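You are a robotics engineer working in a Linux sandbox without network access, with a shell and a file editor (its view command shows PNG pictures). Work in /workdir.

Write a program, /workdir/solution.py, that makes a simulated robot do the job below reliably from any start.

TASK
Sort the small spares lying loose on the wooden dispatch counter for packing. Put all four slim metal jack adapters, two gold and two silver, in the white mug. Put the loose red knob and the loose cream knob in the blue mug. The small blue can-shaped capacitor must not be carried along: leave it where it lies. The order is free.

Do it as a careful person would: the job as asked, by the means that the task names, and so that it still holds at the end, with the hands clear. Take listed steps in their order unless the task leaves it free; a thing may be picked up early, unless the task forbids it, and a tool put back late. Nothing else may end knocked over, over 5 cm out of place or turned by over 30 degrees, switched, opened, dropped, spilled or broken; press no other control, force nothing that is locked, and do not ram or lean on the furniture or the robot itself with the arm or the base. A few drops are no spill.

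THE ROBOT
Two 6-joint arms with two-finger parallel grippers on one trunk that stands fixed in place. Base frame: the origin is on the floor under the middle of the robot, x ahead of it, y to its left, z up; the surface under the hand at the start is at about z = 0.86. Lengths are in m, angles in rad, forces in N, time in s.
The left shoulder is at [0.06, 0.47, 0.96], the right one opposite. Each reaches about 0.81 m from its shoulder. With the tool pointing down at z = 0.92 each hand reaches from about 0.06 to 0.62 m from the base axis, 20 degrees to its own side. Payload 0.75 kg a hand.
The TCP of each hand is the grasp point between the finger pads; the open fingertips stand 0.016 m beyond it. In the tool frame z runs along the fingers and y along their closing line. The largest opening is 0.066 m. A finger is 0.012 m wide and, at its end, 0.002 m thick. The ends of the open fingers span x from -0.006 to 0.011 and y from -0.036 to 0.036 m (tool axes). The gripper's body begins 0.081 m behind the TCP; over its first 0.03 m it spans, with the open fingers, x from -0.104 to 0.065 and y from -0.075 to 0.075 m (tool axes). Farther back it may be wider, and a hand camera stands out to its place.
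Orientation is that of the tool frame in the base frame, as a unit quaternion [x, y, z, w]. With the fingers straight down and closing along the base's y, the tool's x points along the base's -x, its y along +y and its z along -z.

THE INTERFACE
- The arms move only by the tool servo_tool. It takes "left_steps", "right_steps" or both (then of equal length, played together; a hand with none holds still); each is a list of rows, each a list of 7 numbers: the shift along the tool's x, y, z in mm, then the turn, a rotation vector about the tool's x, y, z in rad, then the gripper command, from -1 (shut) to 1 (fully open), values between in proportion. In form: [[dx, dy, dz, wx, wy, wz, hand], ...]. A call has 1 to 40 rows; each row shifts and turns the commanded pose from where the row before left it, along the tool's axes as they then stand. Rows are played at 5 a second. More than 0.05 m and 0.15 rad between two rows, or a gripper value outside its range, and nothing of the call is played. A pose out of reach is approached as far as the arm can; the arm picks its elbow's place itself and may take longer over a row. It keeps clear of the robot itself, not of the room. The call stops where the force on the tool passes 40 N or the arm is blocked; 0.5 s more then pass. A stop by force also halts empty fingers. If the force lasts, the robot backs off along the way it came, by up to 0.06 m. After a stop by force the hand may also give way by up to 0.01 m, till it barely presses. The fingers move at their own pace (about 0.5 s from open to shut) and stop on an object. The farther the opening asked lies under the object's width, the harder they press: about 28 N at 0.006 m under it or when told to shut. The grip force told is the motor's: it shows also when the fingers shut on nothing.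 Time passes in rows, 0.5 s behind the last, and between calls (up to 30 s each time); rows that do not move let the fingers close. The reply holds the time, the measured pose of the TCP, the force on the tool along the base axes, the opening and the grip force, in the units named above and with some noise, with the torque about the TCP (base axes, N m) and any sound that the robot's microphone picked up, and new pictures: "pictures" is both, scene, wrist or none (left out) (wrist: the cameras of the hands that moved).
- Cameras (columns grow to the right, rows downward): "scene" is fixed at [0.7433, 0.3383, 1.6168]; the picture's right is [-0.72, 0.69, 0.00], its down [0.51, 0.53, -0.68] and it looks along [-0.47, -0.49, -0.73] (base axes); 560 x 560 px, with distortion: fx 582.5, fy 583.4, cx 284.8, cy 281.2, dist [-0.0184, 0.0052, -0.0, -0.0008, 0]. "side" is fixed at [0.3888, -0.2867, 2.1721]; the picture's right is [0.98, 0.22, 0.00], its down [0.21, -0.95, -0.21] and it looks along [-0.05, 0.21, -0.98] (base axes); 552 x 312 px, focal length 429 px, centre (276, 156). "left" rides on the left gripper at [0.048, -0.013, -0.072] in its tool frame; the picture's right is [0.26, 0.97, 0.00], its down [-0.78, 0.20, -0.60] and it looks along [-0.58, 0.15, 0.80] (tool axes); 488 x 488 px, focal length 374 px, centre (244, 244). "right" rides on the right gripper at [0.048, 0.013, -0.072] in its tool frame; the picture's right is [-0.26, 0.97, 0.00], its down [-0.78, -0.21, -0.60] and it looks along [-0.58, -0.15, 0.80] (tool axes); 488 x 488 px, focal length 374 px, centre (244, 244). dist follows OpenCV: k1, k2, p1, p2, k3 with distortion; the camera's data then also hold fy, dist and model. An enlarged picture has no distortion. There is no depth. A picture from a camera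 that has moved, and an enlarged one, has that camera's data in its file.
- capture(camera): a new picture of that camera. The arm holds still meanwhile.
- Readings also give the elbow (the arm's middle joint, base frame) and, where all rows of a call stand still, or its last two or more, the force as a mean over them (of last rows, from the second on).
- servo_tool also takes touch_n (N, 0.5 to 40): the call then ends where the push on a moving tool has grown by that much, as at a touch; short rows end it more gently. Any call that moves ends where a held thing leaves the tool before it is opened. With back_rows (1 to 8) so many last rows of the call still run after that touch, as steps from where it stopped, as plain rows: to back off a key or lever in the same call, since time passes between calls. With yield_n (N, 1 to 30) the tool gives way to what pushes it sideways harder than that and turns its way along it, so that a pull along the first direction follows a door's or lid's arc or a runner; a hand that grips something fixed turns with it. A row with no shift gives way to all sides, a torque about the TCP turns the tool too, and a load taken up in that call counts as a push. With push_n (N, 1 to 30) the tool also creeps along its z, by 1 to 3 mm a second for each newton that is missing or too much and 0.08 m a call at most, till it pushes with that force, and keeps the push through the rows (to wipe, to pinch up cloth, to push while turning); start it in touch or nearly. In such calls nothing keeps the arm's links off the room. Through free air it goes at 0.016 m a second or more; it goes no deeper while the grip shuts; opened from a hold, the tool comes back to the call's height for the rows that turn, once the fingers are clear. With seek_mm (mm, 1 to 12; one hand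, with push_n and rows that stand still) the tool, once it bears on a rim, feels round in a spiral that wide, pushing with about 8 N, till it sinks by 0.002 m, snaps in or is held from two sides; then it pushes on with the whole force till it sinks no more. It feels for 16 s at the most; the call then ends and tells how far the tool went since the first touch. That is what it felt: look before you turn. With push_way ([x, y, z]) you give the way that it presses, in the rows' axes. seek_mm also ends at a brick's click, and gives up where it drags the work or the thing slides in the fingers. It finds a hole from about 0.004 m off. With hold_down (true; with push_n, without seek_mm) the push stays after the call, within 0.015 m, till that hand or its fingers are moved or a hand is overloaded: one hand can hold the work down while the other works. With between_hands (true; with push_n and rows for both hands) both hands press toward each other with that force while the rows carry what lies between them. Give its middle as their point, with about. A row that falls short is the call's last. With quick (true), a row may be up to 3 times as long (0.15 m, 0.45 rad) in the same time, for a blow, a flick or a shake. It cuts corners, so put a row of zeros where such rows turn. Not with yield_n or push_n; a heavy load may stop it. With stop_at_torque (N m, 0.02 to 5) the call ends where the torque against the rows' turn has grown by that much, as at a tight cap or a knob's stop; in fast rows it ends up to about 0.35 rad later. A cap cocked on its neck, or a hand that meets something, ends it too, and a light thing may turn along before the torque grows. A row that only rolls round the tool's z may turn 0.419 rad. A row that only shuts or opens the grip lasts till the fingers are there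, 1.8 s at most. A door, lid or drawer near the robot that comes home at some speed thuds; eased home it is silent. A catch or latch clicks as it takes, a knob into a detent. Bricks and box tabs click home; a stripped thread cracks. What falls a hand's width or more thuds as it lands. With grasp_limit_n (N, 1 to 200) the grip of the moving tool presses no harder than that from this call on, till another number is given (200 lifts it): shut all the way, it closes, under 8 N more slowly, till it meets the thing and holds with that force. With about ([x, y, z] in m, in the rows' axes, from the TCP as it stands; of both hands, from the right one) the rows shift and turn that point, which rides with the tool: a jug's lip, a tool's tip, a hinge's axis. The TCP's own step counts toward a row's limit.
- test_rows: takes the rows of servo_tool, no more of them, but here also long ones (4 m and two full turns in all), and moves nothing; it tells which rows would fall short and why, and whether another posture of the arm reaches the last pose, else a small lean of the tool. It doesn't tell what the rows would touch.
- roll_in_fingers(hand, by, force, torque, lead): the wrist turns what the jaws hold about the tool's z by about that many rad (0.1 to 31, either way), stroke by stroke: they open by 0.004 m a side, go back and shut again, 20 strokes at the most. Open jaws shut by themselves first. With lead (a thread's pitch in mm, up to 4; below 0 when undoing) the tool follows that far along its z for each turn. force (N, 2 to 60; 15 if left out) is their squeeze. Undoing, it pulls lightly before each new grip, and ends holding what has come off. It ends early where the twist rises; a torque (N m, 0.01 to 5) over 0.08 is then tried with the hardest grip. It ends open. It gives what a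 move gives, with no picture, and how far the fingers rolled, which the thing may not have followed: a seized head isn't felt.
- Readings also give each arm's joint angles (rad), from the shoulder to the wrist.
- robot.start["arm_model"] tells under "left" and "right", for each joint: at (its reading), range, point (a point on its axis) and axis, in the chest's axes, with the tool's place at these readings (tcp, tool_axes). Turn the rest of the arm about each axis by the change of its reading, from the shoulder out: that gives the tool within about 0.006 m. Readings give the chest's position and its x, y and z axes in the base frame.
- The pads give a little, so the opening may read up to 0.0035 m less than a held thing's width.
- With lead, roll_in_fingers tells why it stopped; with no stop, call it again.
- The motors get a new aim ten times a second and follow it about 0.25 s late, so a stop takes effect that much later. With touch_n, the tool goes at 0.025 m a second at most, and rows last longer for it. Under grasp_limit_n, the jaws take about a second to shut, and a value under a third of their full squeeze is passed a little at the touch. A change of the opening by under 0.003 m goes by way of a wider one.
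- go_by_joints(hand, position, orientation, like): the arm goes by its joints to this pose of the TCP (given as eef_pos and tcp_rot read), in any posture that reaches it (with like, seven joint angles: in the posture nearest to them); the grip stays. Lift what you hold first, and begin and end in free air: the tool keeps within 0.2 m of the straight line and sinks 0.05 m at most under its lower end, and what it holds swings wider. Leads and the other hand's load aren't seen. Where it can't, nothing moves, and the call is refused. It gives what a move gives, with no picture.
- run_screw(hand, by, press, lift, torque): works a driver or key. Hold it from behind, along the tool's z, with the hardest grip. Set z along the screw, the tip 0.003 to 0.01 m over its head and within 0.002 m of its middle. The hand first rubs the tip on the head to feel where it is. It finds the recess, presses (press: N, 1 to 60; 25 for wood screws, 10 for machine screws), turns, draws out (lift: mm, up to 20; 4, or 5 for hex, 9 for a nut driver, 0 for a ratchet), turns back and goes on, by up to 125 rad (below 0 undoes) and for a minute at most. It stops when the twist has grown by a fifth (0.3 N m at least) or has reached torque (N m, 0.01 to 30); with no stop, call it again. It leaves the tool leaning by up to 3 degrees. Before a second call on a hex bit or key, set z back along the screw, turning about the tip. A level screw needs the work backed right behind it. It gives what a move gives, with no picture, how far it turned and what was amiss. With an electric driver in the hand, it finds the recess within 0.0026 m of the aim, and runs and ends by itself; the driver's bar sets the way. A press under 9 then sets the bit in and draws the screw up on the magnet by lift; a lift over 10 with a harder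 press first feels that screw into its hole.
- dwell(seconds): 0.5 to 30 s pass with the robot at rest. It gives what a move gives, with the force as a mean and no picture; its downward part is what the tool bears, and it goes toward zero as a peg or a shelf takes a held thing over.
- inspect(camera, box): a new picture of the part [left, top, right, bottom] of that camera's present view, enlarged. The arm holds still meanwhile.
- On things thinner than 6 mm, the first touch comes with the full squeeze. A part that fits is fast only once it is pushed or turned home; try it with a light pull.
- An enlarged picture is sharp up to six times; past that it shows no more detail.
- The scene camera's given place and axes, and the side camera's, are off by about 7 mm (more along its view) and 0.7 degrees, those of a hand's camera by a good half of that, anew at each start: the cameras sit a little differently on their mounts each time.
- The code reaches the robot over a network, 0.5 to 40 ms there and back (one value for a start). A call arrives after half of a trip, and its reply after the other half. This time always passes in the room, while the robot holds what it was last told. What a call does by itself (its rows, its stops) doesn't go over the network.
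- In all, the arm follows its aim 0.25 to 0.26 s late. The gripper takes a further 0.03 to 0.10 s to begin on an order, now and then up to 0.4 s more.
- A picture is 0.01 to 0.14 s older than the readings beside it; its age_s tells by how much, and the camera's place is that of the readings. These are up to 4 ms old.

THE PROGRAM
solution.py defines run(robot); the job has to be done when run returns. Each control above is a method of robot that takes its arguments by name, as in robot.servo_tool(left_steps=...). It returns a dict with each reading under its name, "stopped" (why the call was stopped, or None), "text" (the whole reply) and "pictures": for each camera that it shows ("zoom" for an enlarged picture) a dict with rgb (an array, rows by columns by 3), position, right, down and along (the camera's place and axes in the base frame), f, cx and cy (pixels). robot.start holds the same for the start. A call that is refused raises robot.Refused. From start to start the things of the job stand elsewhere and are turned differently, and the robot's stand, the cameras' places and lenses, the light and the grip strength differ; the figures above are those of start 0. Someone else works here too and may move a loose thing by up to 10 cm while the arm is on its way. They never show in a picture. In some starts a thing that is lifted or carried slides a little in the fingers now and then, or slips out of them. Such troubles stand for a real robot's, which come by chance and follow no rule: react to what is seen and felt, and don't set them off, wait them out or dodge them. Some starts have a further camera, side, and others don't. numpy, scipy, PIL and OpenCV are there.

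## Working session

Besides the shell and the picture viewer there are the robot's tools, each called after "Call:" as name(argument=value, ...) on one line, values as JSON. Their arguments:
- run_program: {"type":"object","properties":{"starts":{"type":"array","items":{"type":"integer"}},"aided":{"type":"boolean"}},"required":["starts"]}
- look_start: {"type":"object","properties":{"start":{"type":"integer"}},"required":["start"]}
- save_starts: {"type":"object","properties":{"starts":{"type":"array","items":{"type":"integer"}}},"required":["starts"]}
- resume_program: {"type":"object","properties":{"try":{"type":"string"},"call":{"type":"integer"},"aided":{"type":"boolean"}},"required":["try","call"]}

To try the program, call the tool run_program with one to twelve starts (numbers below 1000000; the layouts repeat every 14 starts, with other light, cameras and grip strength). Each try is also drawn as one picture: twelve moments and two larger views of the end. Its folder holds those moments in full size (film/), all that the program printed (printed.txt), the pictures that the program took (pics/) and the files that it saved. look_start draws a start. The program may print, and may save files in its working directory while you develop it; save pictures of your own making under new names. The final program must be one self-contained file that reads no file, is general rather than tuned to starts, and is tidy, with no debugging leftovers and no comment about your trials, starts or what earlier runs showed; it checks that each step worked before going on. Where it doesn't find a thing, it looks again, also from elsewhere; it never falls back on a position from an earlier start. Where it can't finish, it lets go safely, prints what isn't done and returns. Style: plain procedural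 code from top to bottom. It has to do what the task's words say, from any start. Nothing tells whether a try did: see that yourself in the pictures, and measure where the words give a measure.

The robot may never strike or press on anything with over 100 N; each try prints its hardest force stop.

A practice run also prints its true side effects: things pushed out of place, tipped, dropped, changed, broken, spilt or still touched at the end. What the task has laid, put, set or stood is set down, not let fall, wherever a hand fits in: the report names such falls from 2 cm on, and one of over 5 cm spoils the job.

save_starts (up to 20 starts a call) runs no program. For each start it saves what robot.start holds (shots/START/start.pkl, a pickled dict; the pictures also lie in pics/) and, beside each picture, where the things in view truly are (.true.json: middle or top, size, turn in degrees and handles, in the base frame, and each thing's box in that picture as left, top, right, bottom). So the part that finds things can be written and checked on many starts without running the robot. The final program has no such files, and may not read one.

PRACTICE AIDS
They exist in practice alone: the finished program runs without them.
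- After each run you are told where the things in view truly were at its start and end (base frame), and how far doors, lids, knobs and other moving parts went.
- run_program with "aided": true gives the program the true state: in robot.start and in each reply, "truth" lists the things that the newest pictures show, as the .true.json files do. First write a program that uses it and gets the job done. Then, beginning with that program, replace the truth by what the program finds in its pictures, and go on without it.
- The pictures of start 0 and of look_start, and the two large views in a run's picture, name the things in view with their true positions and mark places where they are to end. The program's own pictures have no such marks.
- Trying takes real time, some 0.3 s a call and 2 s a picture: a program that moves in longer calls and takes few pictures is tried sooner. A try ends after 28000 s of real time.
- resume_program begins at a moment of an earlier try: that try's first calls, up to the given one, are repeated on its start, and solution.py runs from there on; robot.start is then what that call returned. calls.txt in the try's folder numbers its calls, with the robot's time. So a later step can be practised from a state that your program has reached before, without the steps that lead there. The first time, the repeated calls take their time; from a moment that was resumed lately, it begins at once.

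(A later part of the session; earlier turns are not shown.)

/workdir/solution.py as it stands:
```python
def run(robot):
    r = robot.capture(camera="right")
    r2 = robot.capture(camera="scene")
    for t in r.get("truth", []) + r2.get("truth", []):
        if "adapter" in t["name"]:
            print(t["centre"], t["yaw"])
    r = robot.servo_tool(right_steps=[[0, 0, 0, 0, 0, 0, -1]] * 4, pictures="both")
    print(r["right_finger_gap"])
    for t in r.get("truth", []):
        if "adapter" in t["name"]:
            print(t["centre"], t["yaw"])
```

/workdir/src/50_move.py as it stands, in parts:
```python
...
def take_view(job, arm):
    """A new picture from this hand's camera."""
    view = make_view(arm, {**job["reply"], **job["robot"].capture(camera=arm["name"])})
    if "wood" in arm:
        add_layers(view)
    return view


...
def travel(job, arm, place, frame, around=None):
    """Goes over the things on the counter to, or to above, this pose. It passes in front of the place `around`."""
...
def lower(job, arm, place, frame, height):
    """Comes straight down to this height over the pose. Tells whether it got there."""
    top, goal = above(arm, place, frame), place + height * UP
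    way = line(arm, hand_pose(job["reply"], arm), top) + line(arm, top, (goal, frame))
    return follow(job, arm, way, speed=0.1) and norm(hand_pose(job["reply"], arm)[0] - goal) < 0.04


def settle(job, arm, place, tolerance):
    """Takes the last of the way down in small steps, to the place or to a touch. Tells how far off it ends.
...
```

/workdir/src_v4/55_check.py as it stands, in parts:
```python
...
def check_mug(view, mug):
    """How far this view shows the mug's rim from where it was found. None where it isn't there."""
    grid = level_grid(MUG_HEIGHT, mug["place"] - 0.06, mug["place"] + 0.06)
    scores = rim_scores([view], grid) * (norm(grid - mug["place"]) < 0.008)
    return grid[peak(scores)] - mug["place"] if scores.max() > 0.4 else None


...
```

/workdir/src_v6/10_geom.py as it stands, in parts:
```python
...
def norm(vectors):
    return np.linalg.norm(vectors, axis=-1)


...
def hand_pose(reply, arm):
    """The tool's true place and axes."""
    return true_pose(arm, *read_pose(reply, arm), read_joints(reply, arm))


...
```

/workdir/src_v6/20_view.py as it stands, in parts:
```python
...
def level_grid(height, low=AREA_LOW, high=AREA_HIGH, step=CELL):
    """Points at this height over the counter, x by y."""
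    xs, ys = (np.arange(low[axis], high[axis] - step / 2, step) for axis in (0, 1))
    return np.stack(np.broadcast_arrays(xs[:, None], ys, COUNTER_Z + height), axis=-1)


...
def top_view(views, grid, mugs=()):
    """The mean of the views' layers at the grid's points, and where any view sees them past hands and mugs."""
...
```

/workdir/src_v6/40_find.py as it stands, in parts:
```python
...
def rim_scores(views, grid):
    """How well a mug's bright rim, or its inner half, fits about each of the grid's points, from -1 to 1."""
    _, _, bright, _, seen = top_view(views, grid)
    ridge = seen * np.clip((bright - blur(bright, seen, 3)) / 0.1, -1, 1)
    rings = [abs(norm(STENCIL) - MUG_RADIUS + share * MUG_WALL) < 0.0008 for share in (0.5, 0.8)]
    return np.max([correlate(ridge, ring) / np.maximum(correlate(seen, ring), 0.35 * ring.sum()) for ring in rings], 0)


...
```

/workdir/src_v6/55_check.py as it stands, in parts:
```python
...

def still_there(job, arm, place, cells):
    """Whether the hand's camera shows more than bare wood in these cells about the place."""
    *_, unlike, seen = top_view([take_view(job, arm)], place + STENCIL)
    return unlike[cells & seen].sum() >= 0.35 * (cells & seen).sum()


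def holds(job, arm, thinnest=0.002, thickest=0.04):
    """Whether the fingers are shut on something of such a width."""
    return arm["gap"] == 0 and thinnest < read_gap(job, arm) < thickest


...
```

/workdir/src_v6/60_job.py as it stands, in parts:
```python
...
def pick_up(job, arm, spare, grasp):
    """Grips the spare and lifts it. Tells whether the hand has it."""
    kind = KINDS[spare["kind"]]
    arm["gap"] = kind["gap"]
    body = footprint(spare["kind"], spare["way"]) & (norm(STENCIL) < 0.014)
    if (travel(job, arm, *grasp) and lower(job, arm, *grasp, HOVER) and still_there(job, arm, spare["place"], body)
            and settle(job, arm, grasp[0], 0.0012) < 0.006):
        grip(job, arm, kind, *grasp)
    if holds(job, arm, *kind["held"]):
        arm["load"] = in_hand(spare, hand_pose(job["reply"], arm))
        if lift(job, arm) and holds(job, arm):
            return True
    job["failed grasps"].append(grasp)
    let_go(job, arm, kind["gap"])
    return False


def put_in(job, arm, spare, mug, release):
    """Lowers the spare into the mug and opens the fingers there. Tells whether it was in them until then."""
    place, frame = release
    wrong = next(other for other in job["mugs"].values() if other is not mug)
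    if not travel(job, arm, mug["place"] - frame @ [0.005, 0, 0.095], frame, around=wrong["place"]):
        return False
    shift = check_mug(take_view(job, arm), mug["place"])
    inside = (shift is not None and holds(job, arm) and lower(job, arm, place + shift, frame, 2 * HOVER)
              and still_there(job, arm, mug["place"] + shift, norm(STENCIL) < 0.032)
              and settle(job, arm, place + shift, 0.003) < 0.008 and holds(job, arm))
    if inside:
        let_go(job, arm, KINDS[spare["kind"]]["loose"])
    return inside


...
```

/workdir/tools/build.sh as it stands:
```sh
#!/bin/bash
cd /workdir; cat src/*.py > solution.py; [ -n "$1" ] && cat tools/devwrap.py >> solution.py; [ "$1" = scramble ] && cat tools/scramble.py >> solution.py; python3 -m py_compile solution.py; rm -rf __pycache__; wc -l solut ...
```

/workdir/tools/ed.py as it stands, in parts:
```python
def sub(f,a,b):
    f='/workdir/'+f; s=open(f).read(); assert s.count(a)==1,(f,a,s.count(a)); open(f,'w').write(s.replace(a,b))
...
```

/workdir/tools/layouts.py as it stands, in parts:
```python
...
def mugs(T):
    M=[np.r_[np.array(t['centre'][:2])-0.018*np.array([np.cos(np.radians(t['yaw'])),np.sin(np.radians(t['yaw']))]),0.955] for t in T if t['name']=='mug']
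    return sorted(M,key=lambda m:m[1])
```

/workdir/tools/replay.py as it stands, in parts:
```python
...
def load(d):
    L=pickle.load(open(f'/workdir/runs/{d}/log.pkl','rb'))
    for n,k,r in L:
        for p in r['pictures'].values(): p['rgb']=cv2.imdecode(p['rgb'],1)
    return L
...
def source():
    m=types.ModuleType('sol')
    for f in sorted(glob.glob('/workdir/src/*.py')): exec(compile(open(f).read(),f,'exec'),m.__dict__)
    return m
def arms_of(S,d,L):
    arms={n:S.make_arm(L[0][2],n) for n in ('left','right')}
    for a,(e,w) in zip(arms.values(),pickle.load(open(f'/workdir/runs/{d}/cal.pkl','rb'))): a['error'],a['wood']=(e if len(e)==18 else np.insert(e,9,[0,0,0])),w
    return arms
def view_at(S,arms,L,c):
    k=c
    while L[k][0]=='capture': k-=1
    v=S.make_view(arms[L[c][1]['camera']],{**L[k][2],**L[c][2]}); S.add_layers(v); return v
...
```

```bash
cd /workdir && tools/build.sh; cat tools/replay.py; cat tools/devwrap.py; ls runs; grep -n -A8 "lower True" runs/010_start88/dev.txt | sed -n 1,40p
```

```text
1002 solution.py
import pickle, cv2, numpy as np, glob, sys, types
np.set_printoptions(precision=3,suppress=True,linewidth=200)
def load(d):
    L=pickle.load(open(f'/workdir/runs/{d}/log.pkl','rb'))
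    for n,k,r in L:
        for p in r['pictures'].values(): p['rgb']=cv2.imdecode(p['rgb'],1)
    return L
class Done(Exception): pass
class Fake:
    Refused=RuntimeError
    def __init__(s,L): s.L=L; s.start=L[0][2]; s.i=0
    def __getattr__(s,name):
        def call(**k):
            while True:
                s.i+=1
                if s.i>=len(s.L): raise Done()
                if s.L[s.i][0]==name: return s.L[s.i][2]
        return call
def source():
    m=types.ModuleType('sol')
    for f in sorted(glob.glob('/workdir/src/*.py')): exec(compile(open(f).read(),f,'exec'),m.__dict__)
    return m
def arms_of(S,d,L):
    arms={n:S.make_arm(L[0][2],n) for n in ('left','right')}
    for a,(e,w) in zip(arms.values(),pickle.load(open(f'/workdir/runs/{d}/cal.pkl','rb'))): a['error'],a['wood']=(e if len(e)==18 else np.insert(e,9,[0,0,0])),w
    return arms
def view_at(S,arms,L,c):
    k=c
    while L[k][0]=='capture': k-=1
    v=S.make_view(arms[L[c][1]['camera']],{**L[k][2],**L[c][2]}); S.add_layers(v); return v
def surveys(S,d):
    import re
    L=load(d); arms=arms_of(S,d,L); out=[]
    for l in open(f'/workdir/runs/{d}/dev.txt'):
        m=re.match(r'\[(\d+) .*\] find_mugs',l)
        if m: out.append([view_at(S,arms,L,c) for c in [c for c in range(int(m[1])+1) if L[c][0]=='capture'][-14:]])
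    return out


import pickle as _pickle, time as _time, traceback as _tb
_run = run
_OUT = []
def _say(*a):
    _OUT.append('[%d t=%s] ' % (len(_SPY.log) - 1, next(r['time_s'] for _, _, r in _SPY.log[::-1] if 'time_s' in r)) + ' '.join(str(x) for x in a))
class _Spy:
    def __init__(self, robot):
        self._r = robot; self.start = robot.start; self.Refused = robot.Refused
        self.log = [('start', {}, self._pack(robot.start))]
    def _pack(self, r):
        r = dict(r); r['pictures'] = {k: dict(p, rgb=cv2.imencode('.png', np.asarray(p['rgb']))[1]) for k, p in r.get('pictures', {}).items()}
        return r
    def __getattr__(self, name):
        def call(**k):
            r = getattr(self._r, name)(**k); self.log.append((name, k, self._pack(r)))
            extra = [l for l in r['text'].split('\n') if not l.startswith(('left_', 'right_', 'time_s', 'left joints', 'right joints', 'truth', 'chest', 'taken', 'stops so far')) and 'times; it has' not in l]
            if extra: _say('   TEXT', extra)
            return r
        return call
def _mm(v): return None if v is None else (np.asarray(v) * 1000).round(1)
def _ang(arm, p): return None if p is None else np.degrees(np.hstack(lean_and_roll(arm, *p))).round().astype(int)
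def _sp(s): return '%s(%d,%d,%d)%.2f' % (s['kind'], *(s['place'][:2] * 1000).round(), np.degrees(np.arctan2(s['way'][1], s['way'][0])), s['score'])
def _wrap(name, show):
    if name not in globals(): return
    f = globals()[name]
    def g(*a, **k):
        n = len(_SPY.log); r = f(*a, **k); _say(name, show(r, len(_SPY.log) - n, *a)); return r
    globals()[name] = g
_wrap('find_spares', lambda r, n, *a: ' '.join(_sp(s) for s in r))
_wrap('find_mugs', lambda r, n, *a: {c: (_mm(m['place'][:2]).tolist(), round(np.degrees(np.arctan2(m['handle'][1], m['handle'][0])))) for c, m in r.items()})
_wrap('calibrate', lambda r, n, arms, v: (r, _pickle.dump([(a['error'], a['wood']) for a in arms], open('cal.pkl', 'wb'))))
_wrap('plan_move', lambda r, n, job, s, t: r and '%s %s grasp %s release %s' % (_sp(s), r[0]['name'], _ang(r[0], r[1]), _ang(r[0], r[2])))
_wrap('settle', lambda r, n, job, arm, p, *a: '%s n=%d err %s' % (r < 0.006, n, _mm(hand_pose(job['reply'], arm)[0] - p)))
_wrap('lower', lambda r, n, job, arm, p, f, h: '%s err %s' % (r, _mm(hand_pose(job['reply'], arm)[0] - p - h * UP)))
_wrap('pick_up', lambda r, n, job, arm, *a: (r, read_gap(job, arm)))
for _n in ('put_in', 'still_there', 'set_down'): _wrap(_n, lambda r, n, *a: r)
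def _chg(a, b):
    if a is None or b is None: return None
    c = (b - a)[norm(STENCIL) < 0.028]; e = norm((c - np.median(c, axis=0)) / [0.08, 0.1, 0.3]); _FLOORS.append((len(_SPY.log), a, b))
    return round(np.mean(e > 1), 3), round(np.percentile(e, 95), 2)
_FLOORS = []; _JOB = []
_wrap('changed_share', lambda r, n, a, b: _chg(a, b))
_wrap('survey', lambda r, n, job, k: (r, k, _JOB.append(job)))
def _revisit():
    job = _JOB[0]
    for m in job['mugs'].values():
        if 'seen by' in m:
            _say('nochange', _chg(m['floor'], look_into(job, m['seen by'], m)))
    for arm in job['arms']: park(job, arm)
_rim = rim_scores; _RIM = []
def rim_scores(views, grid):
    r = _rim(views, grid); _RIM.append(float(r.max())); return r
_wrap('check_mug', lambda r, n, *a: (_mm(r), round(_RIM[-1], 2)))
_name = has_spare_colours
def has_spare_colours(kind, red, yellow, bright):
    r = _name(kind, red, yellow, bright); _say('  name', r, kind, 'blue %.2f gold %.2f' % (np.percentile(red + yellow, 20), np.percentile(yellow - red, 85)), np.median([red, yellow, bright], axis=1).round(2)); return r
_match = match_grain; _LINKS = []
def match_grain(a, b):
    r = _match(a, b)
    if r: _LINKS.append(r)
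    return r
_wrap('calibrate', lambda r, n, *a: 'links %d marks %d miss %.2f' % (len(_LINKS), sum(len(l[1]) for l in _LINKS), np.median(abs(np.concatenate([project(s, unproject(f, h)) - t for f, h, s, t in _LINKS]))) if _LINKS else -1))
def run(robot):
    global _SPY
    np.set_printoptions(precision=4, suppress=True, linewidth=200, legacy='1.25')
    _SPY = _Spy(robot); t = _time.time()
    try:
        _run(_SPY); _say('END')
    except Exception:
        print(_tb.format_exc()); raise
    finally:
        _pickle.dump(_SPY.log, open('log.pkl', 'wb'))
        _pickle.dump(_FLOORS, open('floors.pkl', 'wb'))
        _say('real', round(_time.time() - t), 'cpu', round(_time.process_time()))
        open('dev.txt', 'w').write('\n'.join(_OUT) + '\n')
002_start0
003_start0
004_start0
004_start10
004_start2
004_start7
005_start13
005_start5
005_start8
006_start28
006_start29
006_start30
006_start31
006_start32
006_start34
006_start35
007_start42
007_start50
008_start57
008_start58
008_start59
008_start60
008_start61
008_start62
008_start63
008_start65
009_start66
009_start67
009_start68
009_start69
009_start70
009_start71
009_start73
009_start74
009_start75
009_start76
009_start77
009_start78
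010_start66
010_start74
010_start79
010_start80
010_start86
010_start88
010_start89
010_start92
010_start97
010_start98
011_start101
011_start102
011_start103
011_start104
011_start110
012_start112
012_start113
012_start115
012_start117
012_start118
012_start119
012_start122
012_start123
012_start124
012_start125
013_start128
013_start130
013_start131
013_start134
013_start135
013_start138
014_start140
014_start142
014_start148
014_start149
014_start162
014_start176
014_start190
014_start204
015_start210
015_start211
015_start212
015_start213
015_start215
015_start216
015_start217
015_start218
015_start219
015_start223
016_start213
016_start214
016_start220
016_start221
016_start222
016_start225
016_start226
016_start231
016_start232
016_start233
017_start238
017_start239
017_start240
017_start243
017_start246
017_start247
017_start251
017_start254
017_start260
017_start274
018_start274
```

```bash
cd /workdir && grep -B7 "put_in" runs/009_start67/dev.txt | head -30 | cut -c1-140; grep -B7 "put_in" runs/017_start238/dev.txt | head -30 | cut -c1-140; ls runs/009_start67
```

```text
[36 t=72.2] still_there True
[38 t=74.1] settle True n=2 err [-0.2 -0.6  0.1]
[40 t=78.1] pick_up (True, 0.0112)
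[42 t=80.8] check_mug (array([1., 1., 0.]), 0.94)
[47 t=86.6] settle True n=4 err [ 0.1  0.3 -1.1]
[47 t=86.6] inside
[48 t=86.6] check_mug (array([ 3., -1.,  0.]), 0.99)
[50 t=90.0] put_in True
--
[56 t=107.0] still_there True
[59 t=109.6] settle True n=3 err [-0.3 -0.6 -0.6]
[61 t=113.6] pick_up (True, 0.0118)
[63 t=119.7] check_mug (array([2., 1., 0.]), 0.98)
[68 t=125.2] settle True n=4 err [-0.5  0.3  1.1]
[68 t=125.2] inside
[69 t=125.2] check_mug (array([ 3., -1.,  0.]), 0.97)
[71 t=128.5] put_in True
--
[77 t=146.8] still_there True
[80 t=149.1] settle True n=3 err [-0.2  0.3  0.7]
[82 t=153.2] pick_up (True, 0.0112)
[84 t=155.5] check_mug (array([2., 0., 0.]), 0.95)
[89 t=161.0] settle True n=4 err [-0.2  0.6 -0.4]
[89 t=161.0] inside
[90 t=161.0] check_mug (array([ 0., -3.,  0.]), 0.76)
[93 t=165.2] put_in True
--
[100 t=181.9] still_there True
[102 t=183.5] settle True n=2 err [-0.   0.1 -0.6]
[105 t=188.5] pick_up (True, 0.0194)
[38 t=91.7] settle True n=3 err [ 0.3 -0.5 -0.4]
[39 t=93.3] settle True n=0 err [-1.3 -0.2  0.5]
[42 t=98.3] pick_up (True, 0.0113)
[44 t=102.6] check_mug (array([0., 0., 0.]), 0.94)
[45 t=104.5] lower True err [-3.3 -1.1 23.2]
[46 t=104.5] still_there True
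[51 t=109.0] settle True n=5 err [-0.2 -0.4  0.4]
[53 t=112.3] put_in True
--
[60 t=133.4] still_there True
[63 t=136.3] settle True n=3 err [-0.7  1.1  0.6]
[65 t=140.4] pick_up (True, 0.0117)
[67 t=142.9] check_mug (array([0., 0., 0.]), 0.95)
[68 t=144.8] lower True err [ 0.2 -0.7 21.2]
[69 t=144.8] still_there True
[73 t=148.6] settle True n=4 err [ 0.1  1.1 -1. ]
[76 t=152.8] put_in True
--
[84 t=179.0] still_there True
[87 t=181.9] settle True n=3 err [ 0.1  0.6 -0.4]
[90 t=186.9] pick_up (True, 0.019)
[92 t=189.1] check_mug (array([-1.,  0.,  0.]), 0.79)
[93 t=190.7] lower True err [-2.6  3.  21.2]
[94 t=190.7] still_there True
[99 t=195.5] settle True n=5 err [-0.3 -0.3  1. ]
[101 t=199.0] put_in True
--
[107 t=216.0] still_there True
[110 t=218.5] settle True n=3 err [-0.4 -0.1  1. ]
[112 t=222.6] pick_up (True, 0.0117)
cal.pkl
calls.txt
dev.txt
film
film.png
floors.pkl
log.pkl
pics
printed.txt
solution.py
```

```bash
cd /workdir && cat > tools/t_inside.py <<'E'
import sys,re,ast; sys.path.insert(0,'/workdir/tools')
from replay import *
S=source(); R=[]
for f in sorted(glob.glob('runs/009_*/cal.pkl')+glob.glob('runs/010_*/cal.pkl')):
    d=f.split('/')[1]
    try: txt=open(f'runs/{d}/dev.txt').read().split('\n')
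    except Exception: continue
    if not any(l.endswith('inside') for l in txt): continue
    L=load(d); arms=arms_of(S,d,L); out=[]
    for l in txt:
        if 'find_mugs' in l: mugs=ast.literal_eval(l.split('find_mugs ')[1])
        m=re.match(r'\[(\d+) .*inside$',l)
        if m:
            c=int(m[1])+1; v=view_at(S,arms,L,c); p=S.hand_pose(v['reply'],v['arm'])[0]
            name=min(mugs,key=lambda k:np.hypot(*(np.array(mugs[k][0])/1000-p[:2])))
            pl=np.r_[np.array(mugs[name][0])/1000,.955]
            *_,un,seen=S.top_view([v],pl+S.STENCIL); cells=(S.norm(S.STENCIL)<.032)
            out.append('%s %.2f/%.2f'%(name[0],un[cells&seen].mean(),(cells&seen).sum()/cells.sum()))
    print(d,' '.join(out),flush=True)
E
timeout 500 python3 tools/t_inside.py
```

```text
009_start67 w 0.98/0.15 w 0.99/0.16 w 0.78/0.27 b 0.90/0.45 b 0.84/0.53 w 0.92/0.13
009_start68 w 0.92/0.15 w 0.94/0.12 b 0.99/0.39 b 0.88/0.29 w 0.77/0.14 w 0.82/0.15
009_start69 w 0.36/0.21 b 0.85/0.33 w 0.37/0.32 w 0.74/0.13 w 0.50/0.15 b 0.69/0.26
009_start70 b 0.39/0.32 w 1.00/0.20 w 0.93/0.18 w 0.97/0.30 b 0.22/0.33 w 0.85/0.13
009_start71 w 0.98/0.14 w 0.91/0.17 b 0.73/0.35 w 0.82/0.21 w 0.97/0.14 b 0.78/0.52
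009_start73 w 0.88/0.12 w 1.00/0.18 w 0.98/0.15 b 0.81/0.56 w 0.94/0.15 b 0.96/0.48
009_start75 w 0.96/0.14 w 0.98/0.17 w 0.98/0.16 w 0.77/0.13 b 1.00/0.59 b 0.65/0.44
009_start76 w 0.96/0.11 w 0.96/0.18 w 0.98/0.20 w 0.93/0.21 b 0.78/0.43 b 0.53/0.34
009_start77 w 0.56/0.60 w 0.68/0.12 w 0.54/0.19 w 0.48/0.18 b 0.97/0.47 b 0.63/0.40
009_start78 w 0.88/0.27 w 0.98/0.27 w 0.81/0.27 w 0.73/0.24 b 1.00/0.52 b 0.68/0.39
```

```bash
cd /workdir && cat > tools/t_over.py <<'E'
import sys,re,ast; sys.path.insert(0,'/workdir/tools')
from replay import *
S=source(); R=[]
for f in sorted(glob.glob('runs/'+sys.argv[1]+'_*/cal.pkl')):
    d=f.split('/')[1]
    try: txt=open(f'runs/{d}/dev.txt').read().split('\n')
    except Exception: continue
    L=load(d); arms=arms_of(S,d,L); out=[]; held=False
    for l in txt:
        if 'find_mugs' in l: mugs=ast.literal_eval(l.split('find_mugs ')[1])
        if 'pick_up (True' in l: held=True
        if 'put_in' in l or 'set_down' in l: held=False
        m=re.match(r'\[(\d+) .*still_there',l)
        if m and held:
            c=int(m[1]); v=view_at(S,arms,L,c); p=S.hand_pose(v['reply'],v['arm'])[0]
            name=min(mugs,key=lambda k:np.hypot(*(np.array(mugs[k][0])/1000-p[:2])))
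            pl=np.r_[np.array(mugs[name][0])/1000,.955]
            *_,un,seen=S.top_view([v],pl+S.STENCIL); cells=(S.norm(S.STENCIL)<.032)
            grid=S.level_grid(.095,pl-.06,pl+.06); sc=(S.rim_scores([v],grid)*(S.norm(grid-pl)<.008)).max()
            out.append('%s %.2f/%.2f'%(name[0],un[cells&seen].mean(),sc))
    print(d,' '.join(out),flush=True)
E
timeout 570 python3 tools/t_over.py '01[4-7]'; grep -h -A1 "inside$" runs/009_*/dev.txt | grep check_mug | sed 's/.*, //; s/)//' | sort -n | tr '\n' ' '
```

```text
014_start140 w 0.94/1.00 w 0.98/0.88 b 1.00/1.00 b 1.00/1.00 w 0.98/0.72 w 0.86/0.74
014_start142 w 0.99/0.85 w 0.95/0.84 w 0.92/1.00 b 1.00/1.00 w 0.97/0.86
014_start148 w 0.99/0.87 w 0.99/0.98 w 0.99/0.92 w 0.93/0.88 b 1.00/0.99 b 1.00/1.00
014_start149 w 0.99/0.89 w 0.97/1.00 b 1.00/0.96 w 0.93/0.69 w 0.97/1.00 b 1.00/1.00
014_start162 w 0.99/0.81 w 0.98/1.00 b 1.00/1.00 w 0.91/0.86 b 1.00/0.99 w 0.90/0.83
014_start176 w 0.71/0.78 w 0.89/0.83 w 0.86/0.99 w 0.77/0.84 b 1.00/1.00 b 1.00/0.97
014_start190 w 0.99/0.80 w 0.98/1.00 w 0.83/0.89 w 0.97/0.67 b 1.00/1.00 b 1.00/1.00
014_start204 w 0.99/1.00 w 0.99/0.91 w 0.93/0.86 b 1.00/0.97 w 1.00/0.68 b 1.00/1.00
015_start210 w 0.96/0.77 w 0.99/0.85 b 1.00/1.00 b 1.00/1.00 w 0.99/0.84 w 0.96/0.85
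015_start211 b 0.59/1.00 b 1.00/1.00 w 0.98/1.00 w 0.94/0.90 w 0.92/1.00 w 0.96/1.00
015_start212 w 0.99/0.85 b 1.00/1.00 w 0.93/0.87 w 0.95/0.77 w 0.97/0.98 b 1.00/1.00
015_start213 w 0.99/0.82 w 0.99/0.68 b 1.00/0.93 w 0.99/0.87 w 0.96/0.70 b 1.00/0.33
015_start215 w 0.98/1.00 w 0.98/0.98 w 0.86/0.93 b 1.00/0.99 b 1.00/0.98 w 0.95/0.87
015_start216 w 0.99/0.87 b 1.00/1.00 w 0.97/0.68 w 0.99/0.97 w 0.74/0.98 b 1.00/0.99
015_start217 w 1.00/0.91 w 0.98/0.74 b 1.00/0.97 w 0.97/0.91 w 0.84/0.94 b 1.00/0.81
015_start218 w 0.98/0.99 w 0.99/0.88 w 1.00/0.87 b 1.00/0.99 w 0.91/0.86 b 1.00/0.99
015_start219 w 0.99/0.85 b 1.00/0.95 w 0.99/1.00 w 0.96/0.89 w 0.99/0.72 b 1.00/1.00
015_start223 w 0.82/0.97 w 0.98/0.99 b 1.00/1.00 w 0.98/0.78 b 1.00/1.00 w 0.77/0.92
016_start213 w 0.99/0.89 b 1.00/1.00 w 0.89/1.00 w 0.85/0.97 w 0.99/0.62 b 1.00/0.87
016_start214 w 0.98/1.00 w 0.98/0.86 b 1.00/1.00 w 0.88/1.00 w 0.95/0.88 b 1.00/1.00
016_start220 b 1.00/1.00 w 0.97/0.89 w 0.98/0.86 w 0.97/0.87 w 0.98/0.87 b 1.00/1.00
016_start221 w 0.98/1.00 w 0.94/1.00 w 0.98/0.90 b 1.00/0.99 b 1.00/0.99 w 0.98/0.85
016_start222 w 0.98/0.89 w 0.98/0.60 b 1.00/1.00 b 1.00/1.00 w 0.88/0.97 w 0.92/0.90
016_start225 w 0.99/0.88 w 0.97/1.00 b 1.00/0.81 w 0.77/0.94 b 1.00/1.00 w 0.90/0.87
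016_start226 w 0.99/0.85 b 1.00/0.99 w 0.95/0.85 w 0.97/0.99 w 0.98/1.00 b 1.00/0.99
016_start231 w 0.99/0.91 w 1.00/0.78 b 1.00/0.98 w 0.95/0.83 w 0.99/0.89 b 1.00/0.63
016_start232 w 0.98/0.90 w 0.99/0.92 w 1.00/0.84 w 0.98/0.89 b 1.00/1.00 b 1.00/0.99
016_start233 w 0.99/0.88 b 1.00/0.99 w 0.96/1.00 w 0.93/0.96 w 0.99/0.71 b 1.00/1.00
017_start238 w 0.95/1.00 w 0.98/0.90 b 1.00/0.96 w 0.98/0.85 b 1.00/0.99 w 0.99/0.89
017_start239 b 1.00/1.00 w 0.98/0.95 w 0.97/0.86 w 0.94/0.86 b 1.00/0.89 w 0.64/0.65
017_start240 w 0.99/0.83 b 1.00/1.00 w 0.95/0.84 w 0.88/1.00 w 0.97/1.00 b 1.00/1.00
017_start243 w 0.98/1.00 w 0.97/1.00 b 1.00/1.00 w 0.89/1.00 w 0.96/0.86 b 1.00/0.98
017_start246 w 0.99/0.90 w 0.97/0.98 w 0.88/0.85 w 0.96/0.89 b 1.00/0.97 b 1.00/0.99
017_start247 w 0.99/0.88 b 1.00/0.94 w 0.99/0.98 w 0.87/0.73 w 0.98/0.64 b 1.00/1.00
017_start251 w 0.97/0.97 b 1.00/1.00 w 0.98/0.98 w 0.98/0.76 b 1.00/1.00 w 0.84/1.00
017_start254 w 0.99/0.86 w 0.93/0.87 b 1.00/1.00 w 0.94/0.99 w 0.97/1.00 b 1.00/1.00
017_start260 w 0.99/0.90 w 0.99/0.96 w 0.94/0.81 b 1.00/0.99 w 0.88/0.87 b 1.00/0.99
017_start274 w 0.98/0.88 w 0.99/0.86 w 0.84/0.89 w 0.91/0.89 b 1.00/0.99 b 1.00/1.00
0.47 0.51 0.53 0.54 0.55 0.56 0.57 0.58 0.6 0.61 0.66 0.66 0.67 0.67 0.67 0.68 0.69 0.7 0.72 0.73 0.74 0.75 0.75 0.76 0.77 0.79 0.82 0.82 0.82 0.83 0.84 0.85 0.86 0.88 0.88 0.91 0.95 0.96 0.96 0.97 0.97 0.97 0.97 0.98 0.98 0.98 0.98 0.98 0.99 0.99 0.99 0.99 0.99 1.0 1.0 1.0 1.0 1.0 1.0 1.0 
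```

```bash
cd /workdir && cp -r src src_v7 && python3 - <<'E'
import sys; sys.path.insert(0,'tools')
from ed import *
sub('src/55_check.py','''def still_there(job, arm, place, cells):
    """Whether the hand's camera shows more than bare wood in these cells about the place."""
    *_, unlike, seen = top_view([take_view(job, arm)], place + STENCIL)
    return unlike[cells & seen].sum() >= 0.35 * (cells & seen).sum()
''','''def still_there(view, place, cells):
    """Whether the view shows more than bare wood in these cells about the place."""
    *_, unlike, seen = top_view([view], place + STENCIL)
    return unlike[cells & seen].sum() >= 0.35 * (cells & seen).sum()


def in_mug(view, place):
    """Whether the view from a lowered hand shows the rim or the inside of the mug at this place."""
    return check_mug(view, place) is not None or still_there(view, place, norm(STENCIL) < 0.032)
''')
sub('src/60_job.py','''    if (travel(job, arm, *grasp) and lower(job, arm, *grasp, HOVER) and still_there(job, arm, spare["place"], body)
            and settle(job, arm, grasp[0], 0.0012) < 0.006):
''','''    if (travel(job, arm, *grasp) and lower(job, arm, *grasp, HOVER)
            and still_there(take_view(job, arm), spare["place"], body) and settle(job, arm, grasp[0], 0.0012) < 0.006):
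''')
sub('src/60_job.py','''    inside = (shift is not None and holds(job, arm) and lower(job, arm, place + shift, frame, 2 * HOVER)
              and still_there(job, arm, mug["place"] + shift, norm(STENCIL) < 0.032)
              and settle(job, arm, place + shift, 0.003) < 0.008 and holds(job, arm))
''','''    if shift is None or not holds(job, arm):
        return False
    place, rim = place + shift, mug["place"] + shift
    inside = (lower(job, arm, place, frame, 2 * HOVER) and check_mug(take_view(job, arm), rim) is not None
              and settle(job, arm, place, 0.003) < 0.008 and holds(job, arm) and in_mug(take_view(job, arm), rim))
''')
E
awk 'length>120{print FILENAME": "FNR}' src/*.py; tools/build.sh dev
```

```text
1086 solution.py
```

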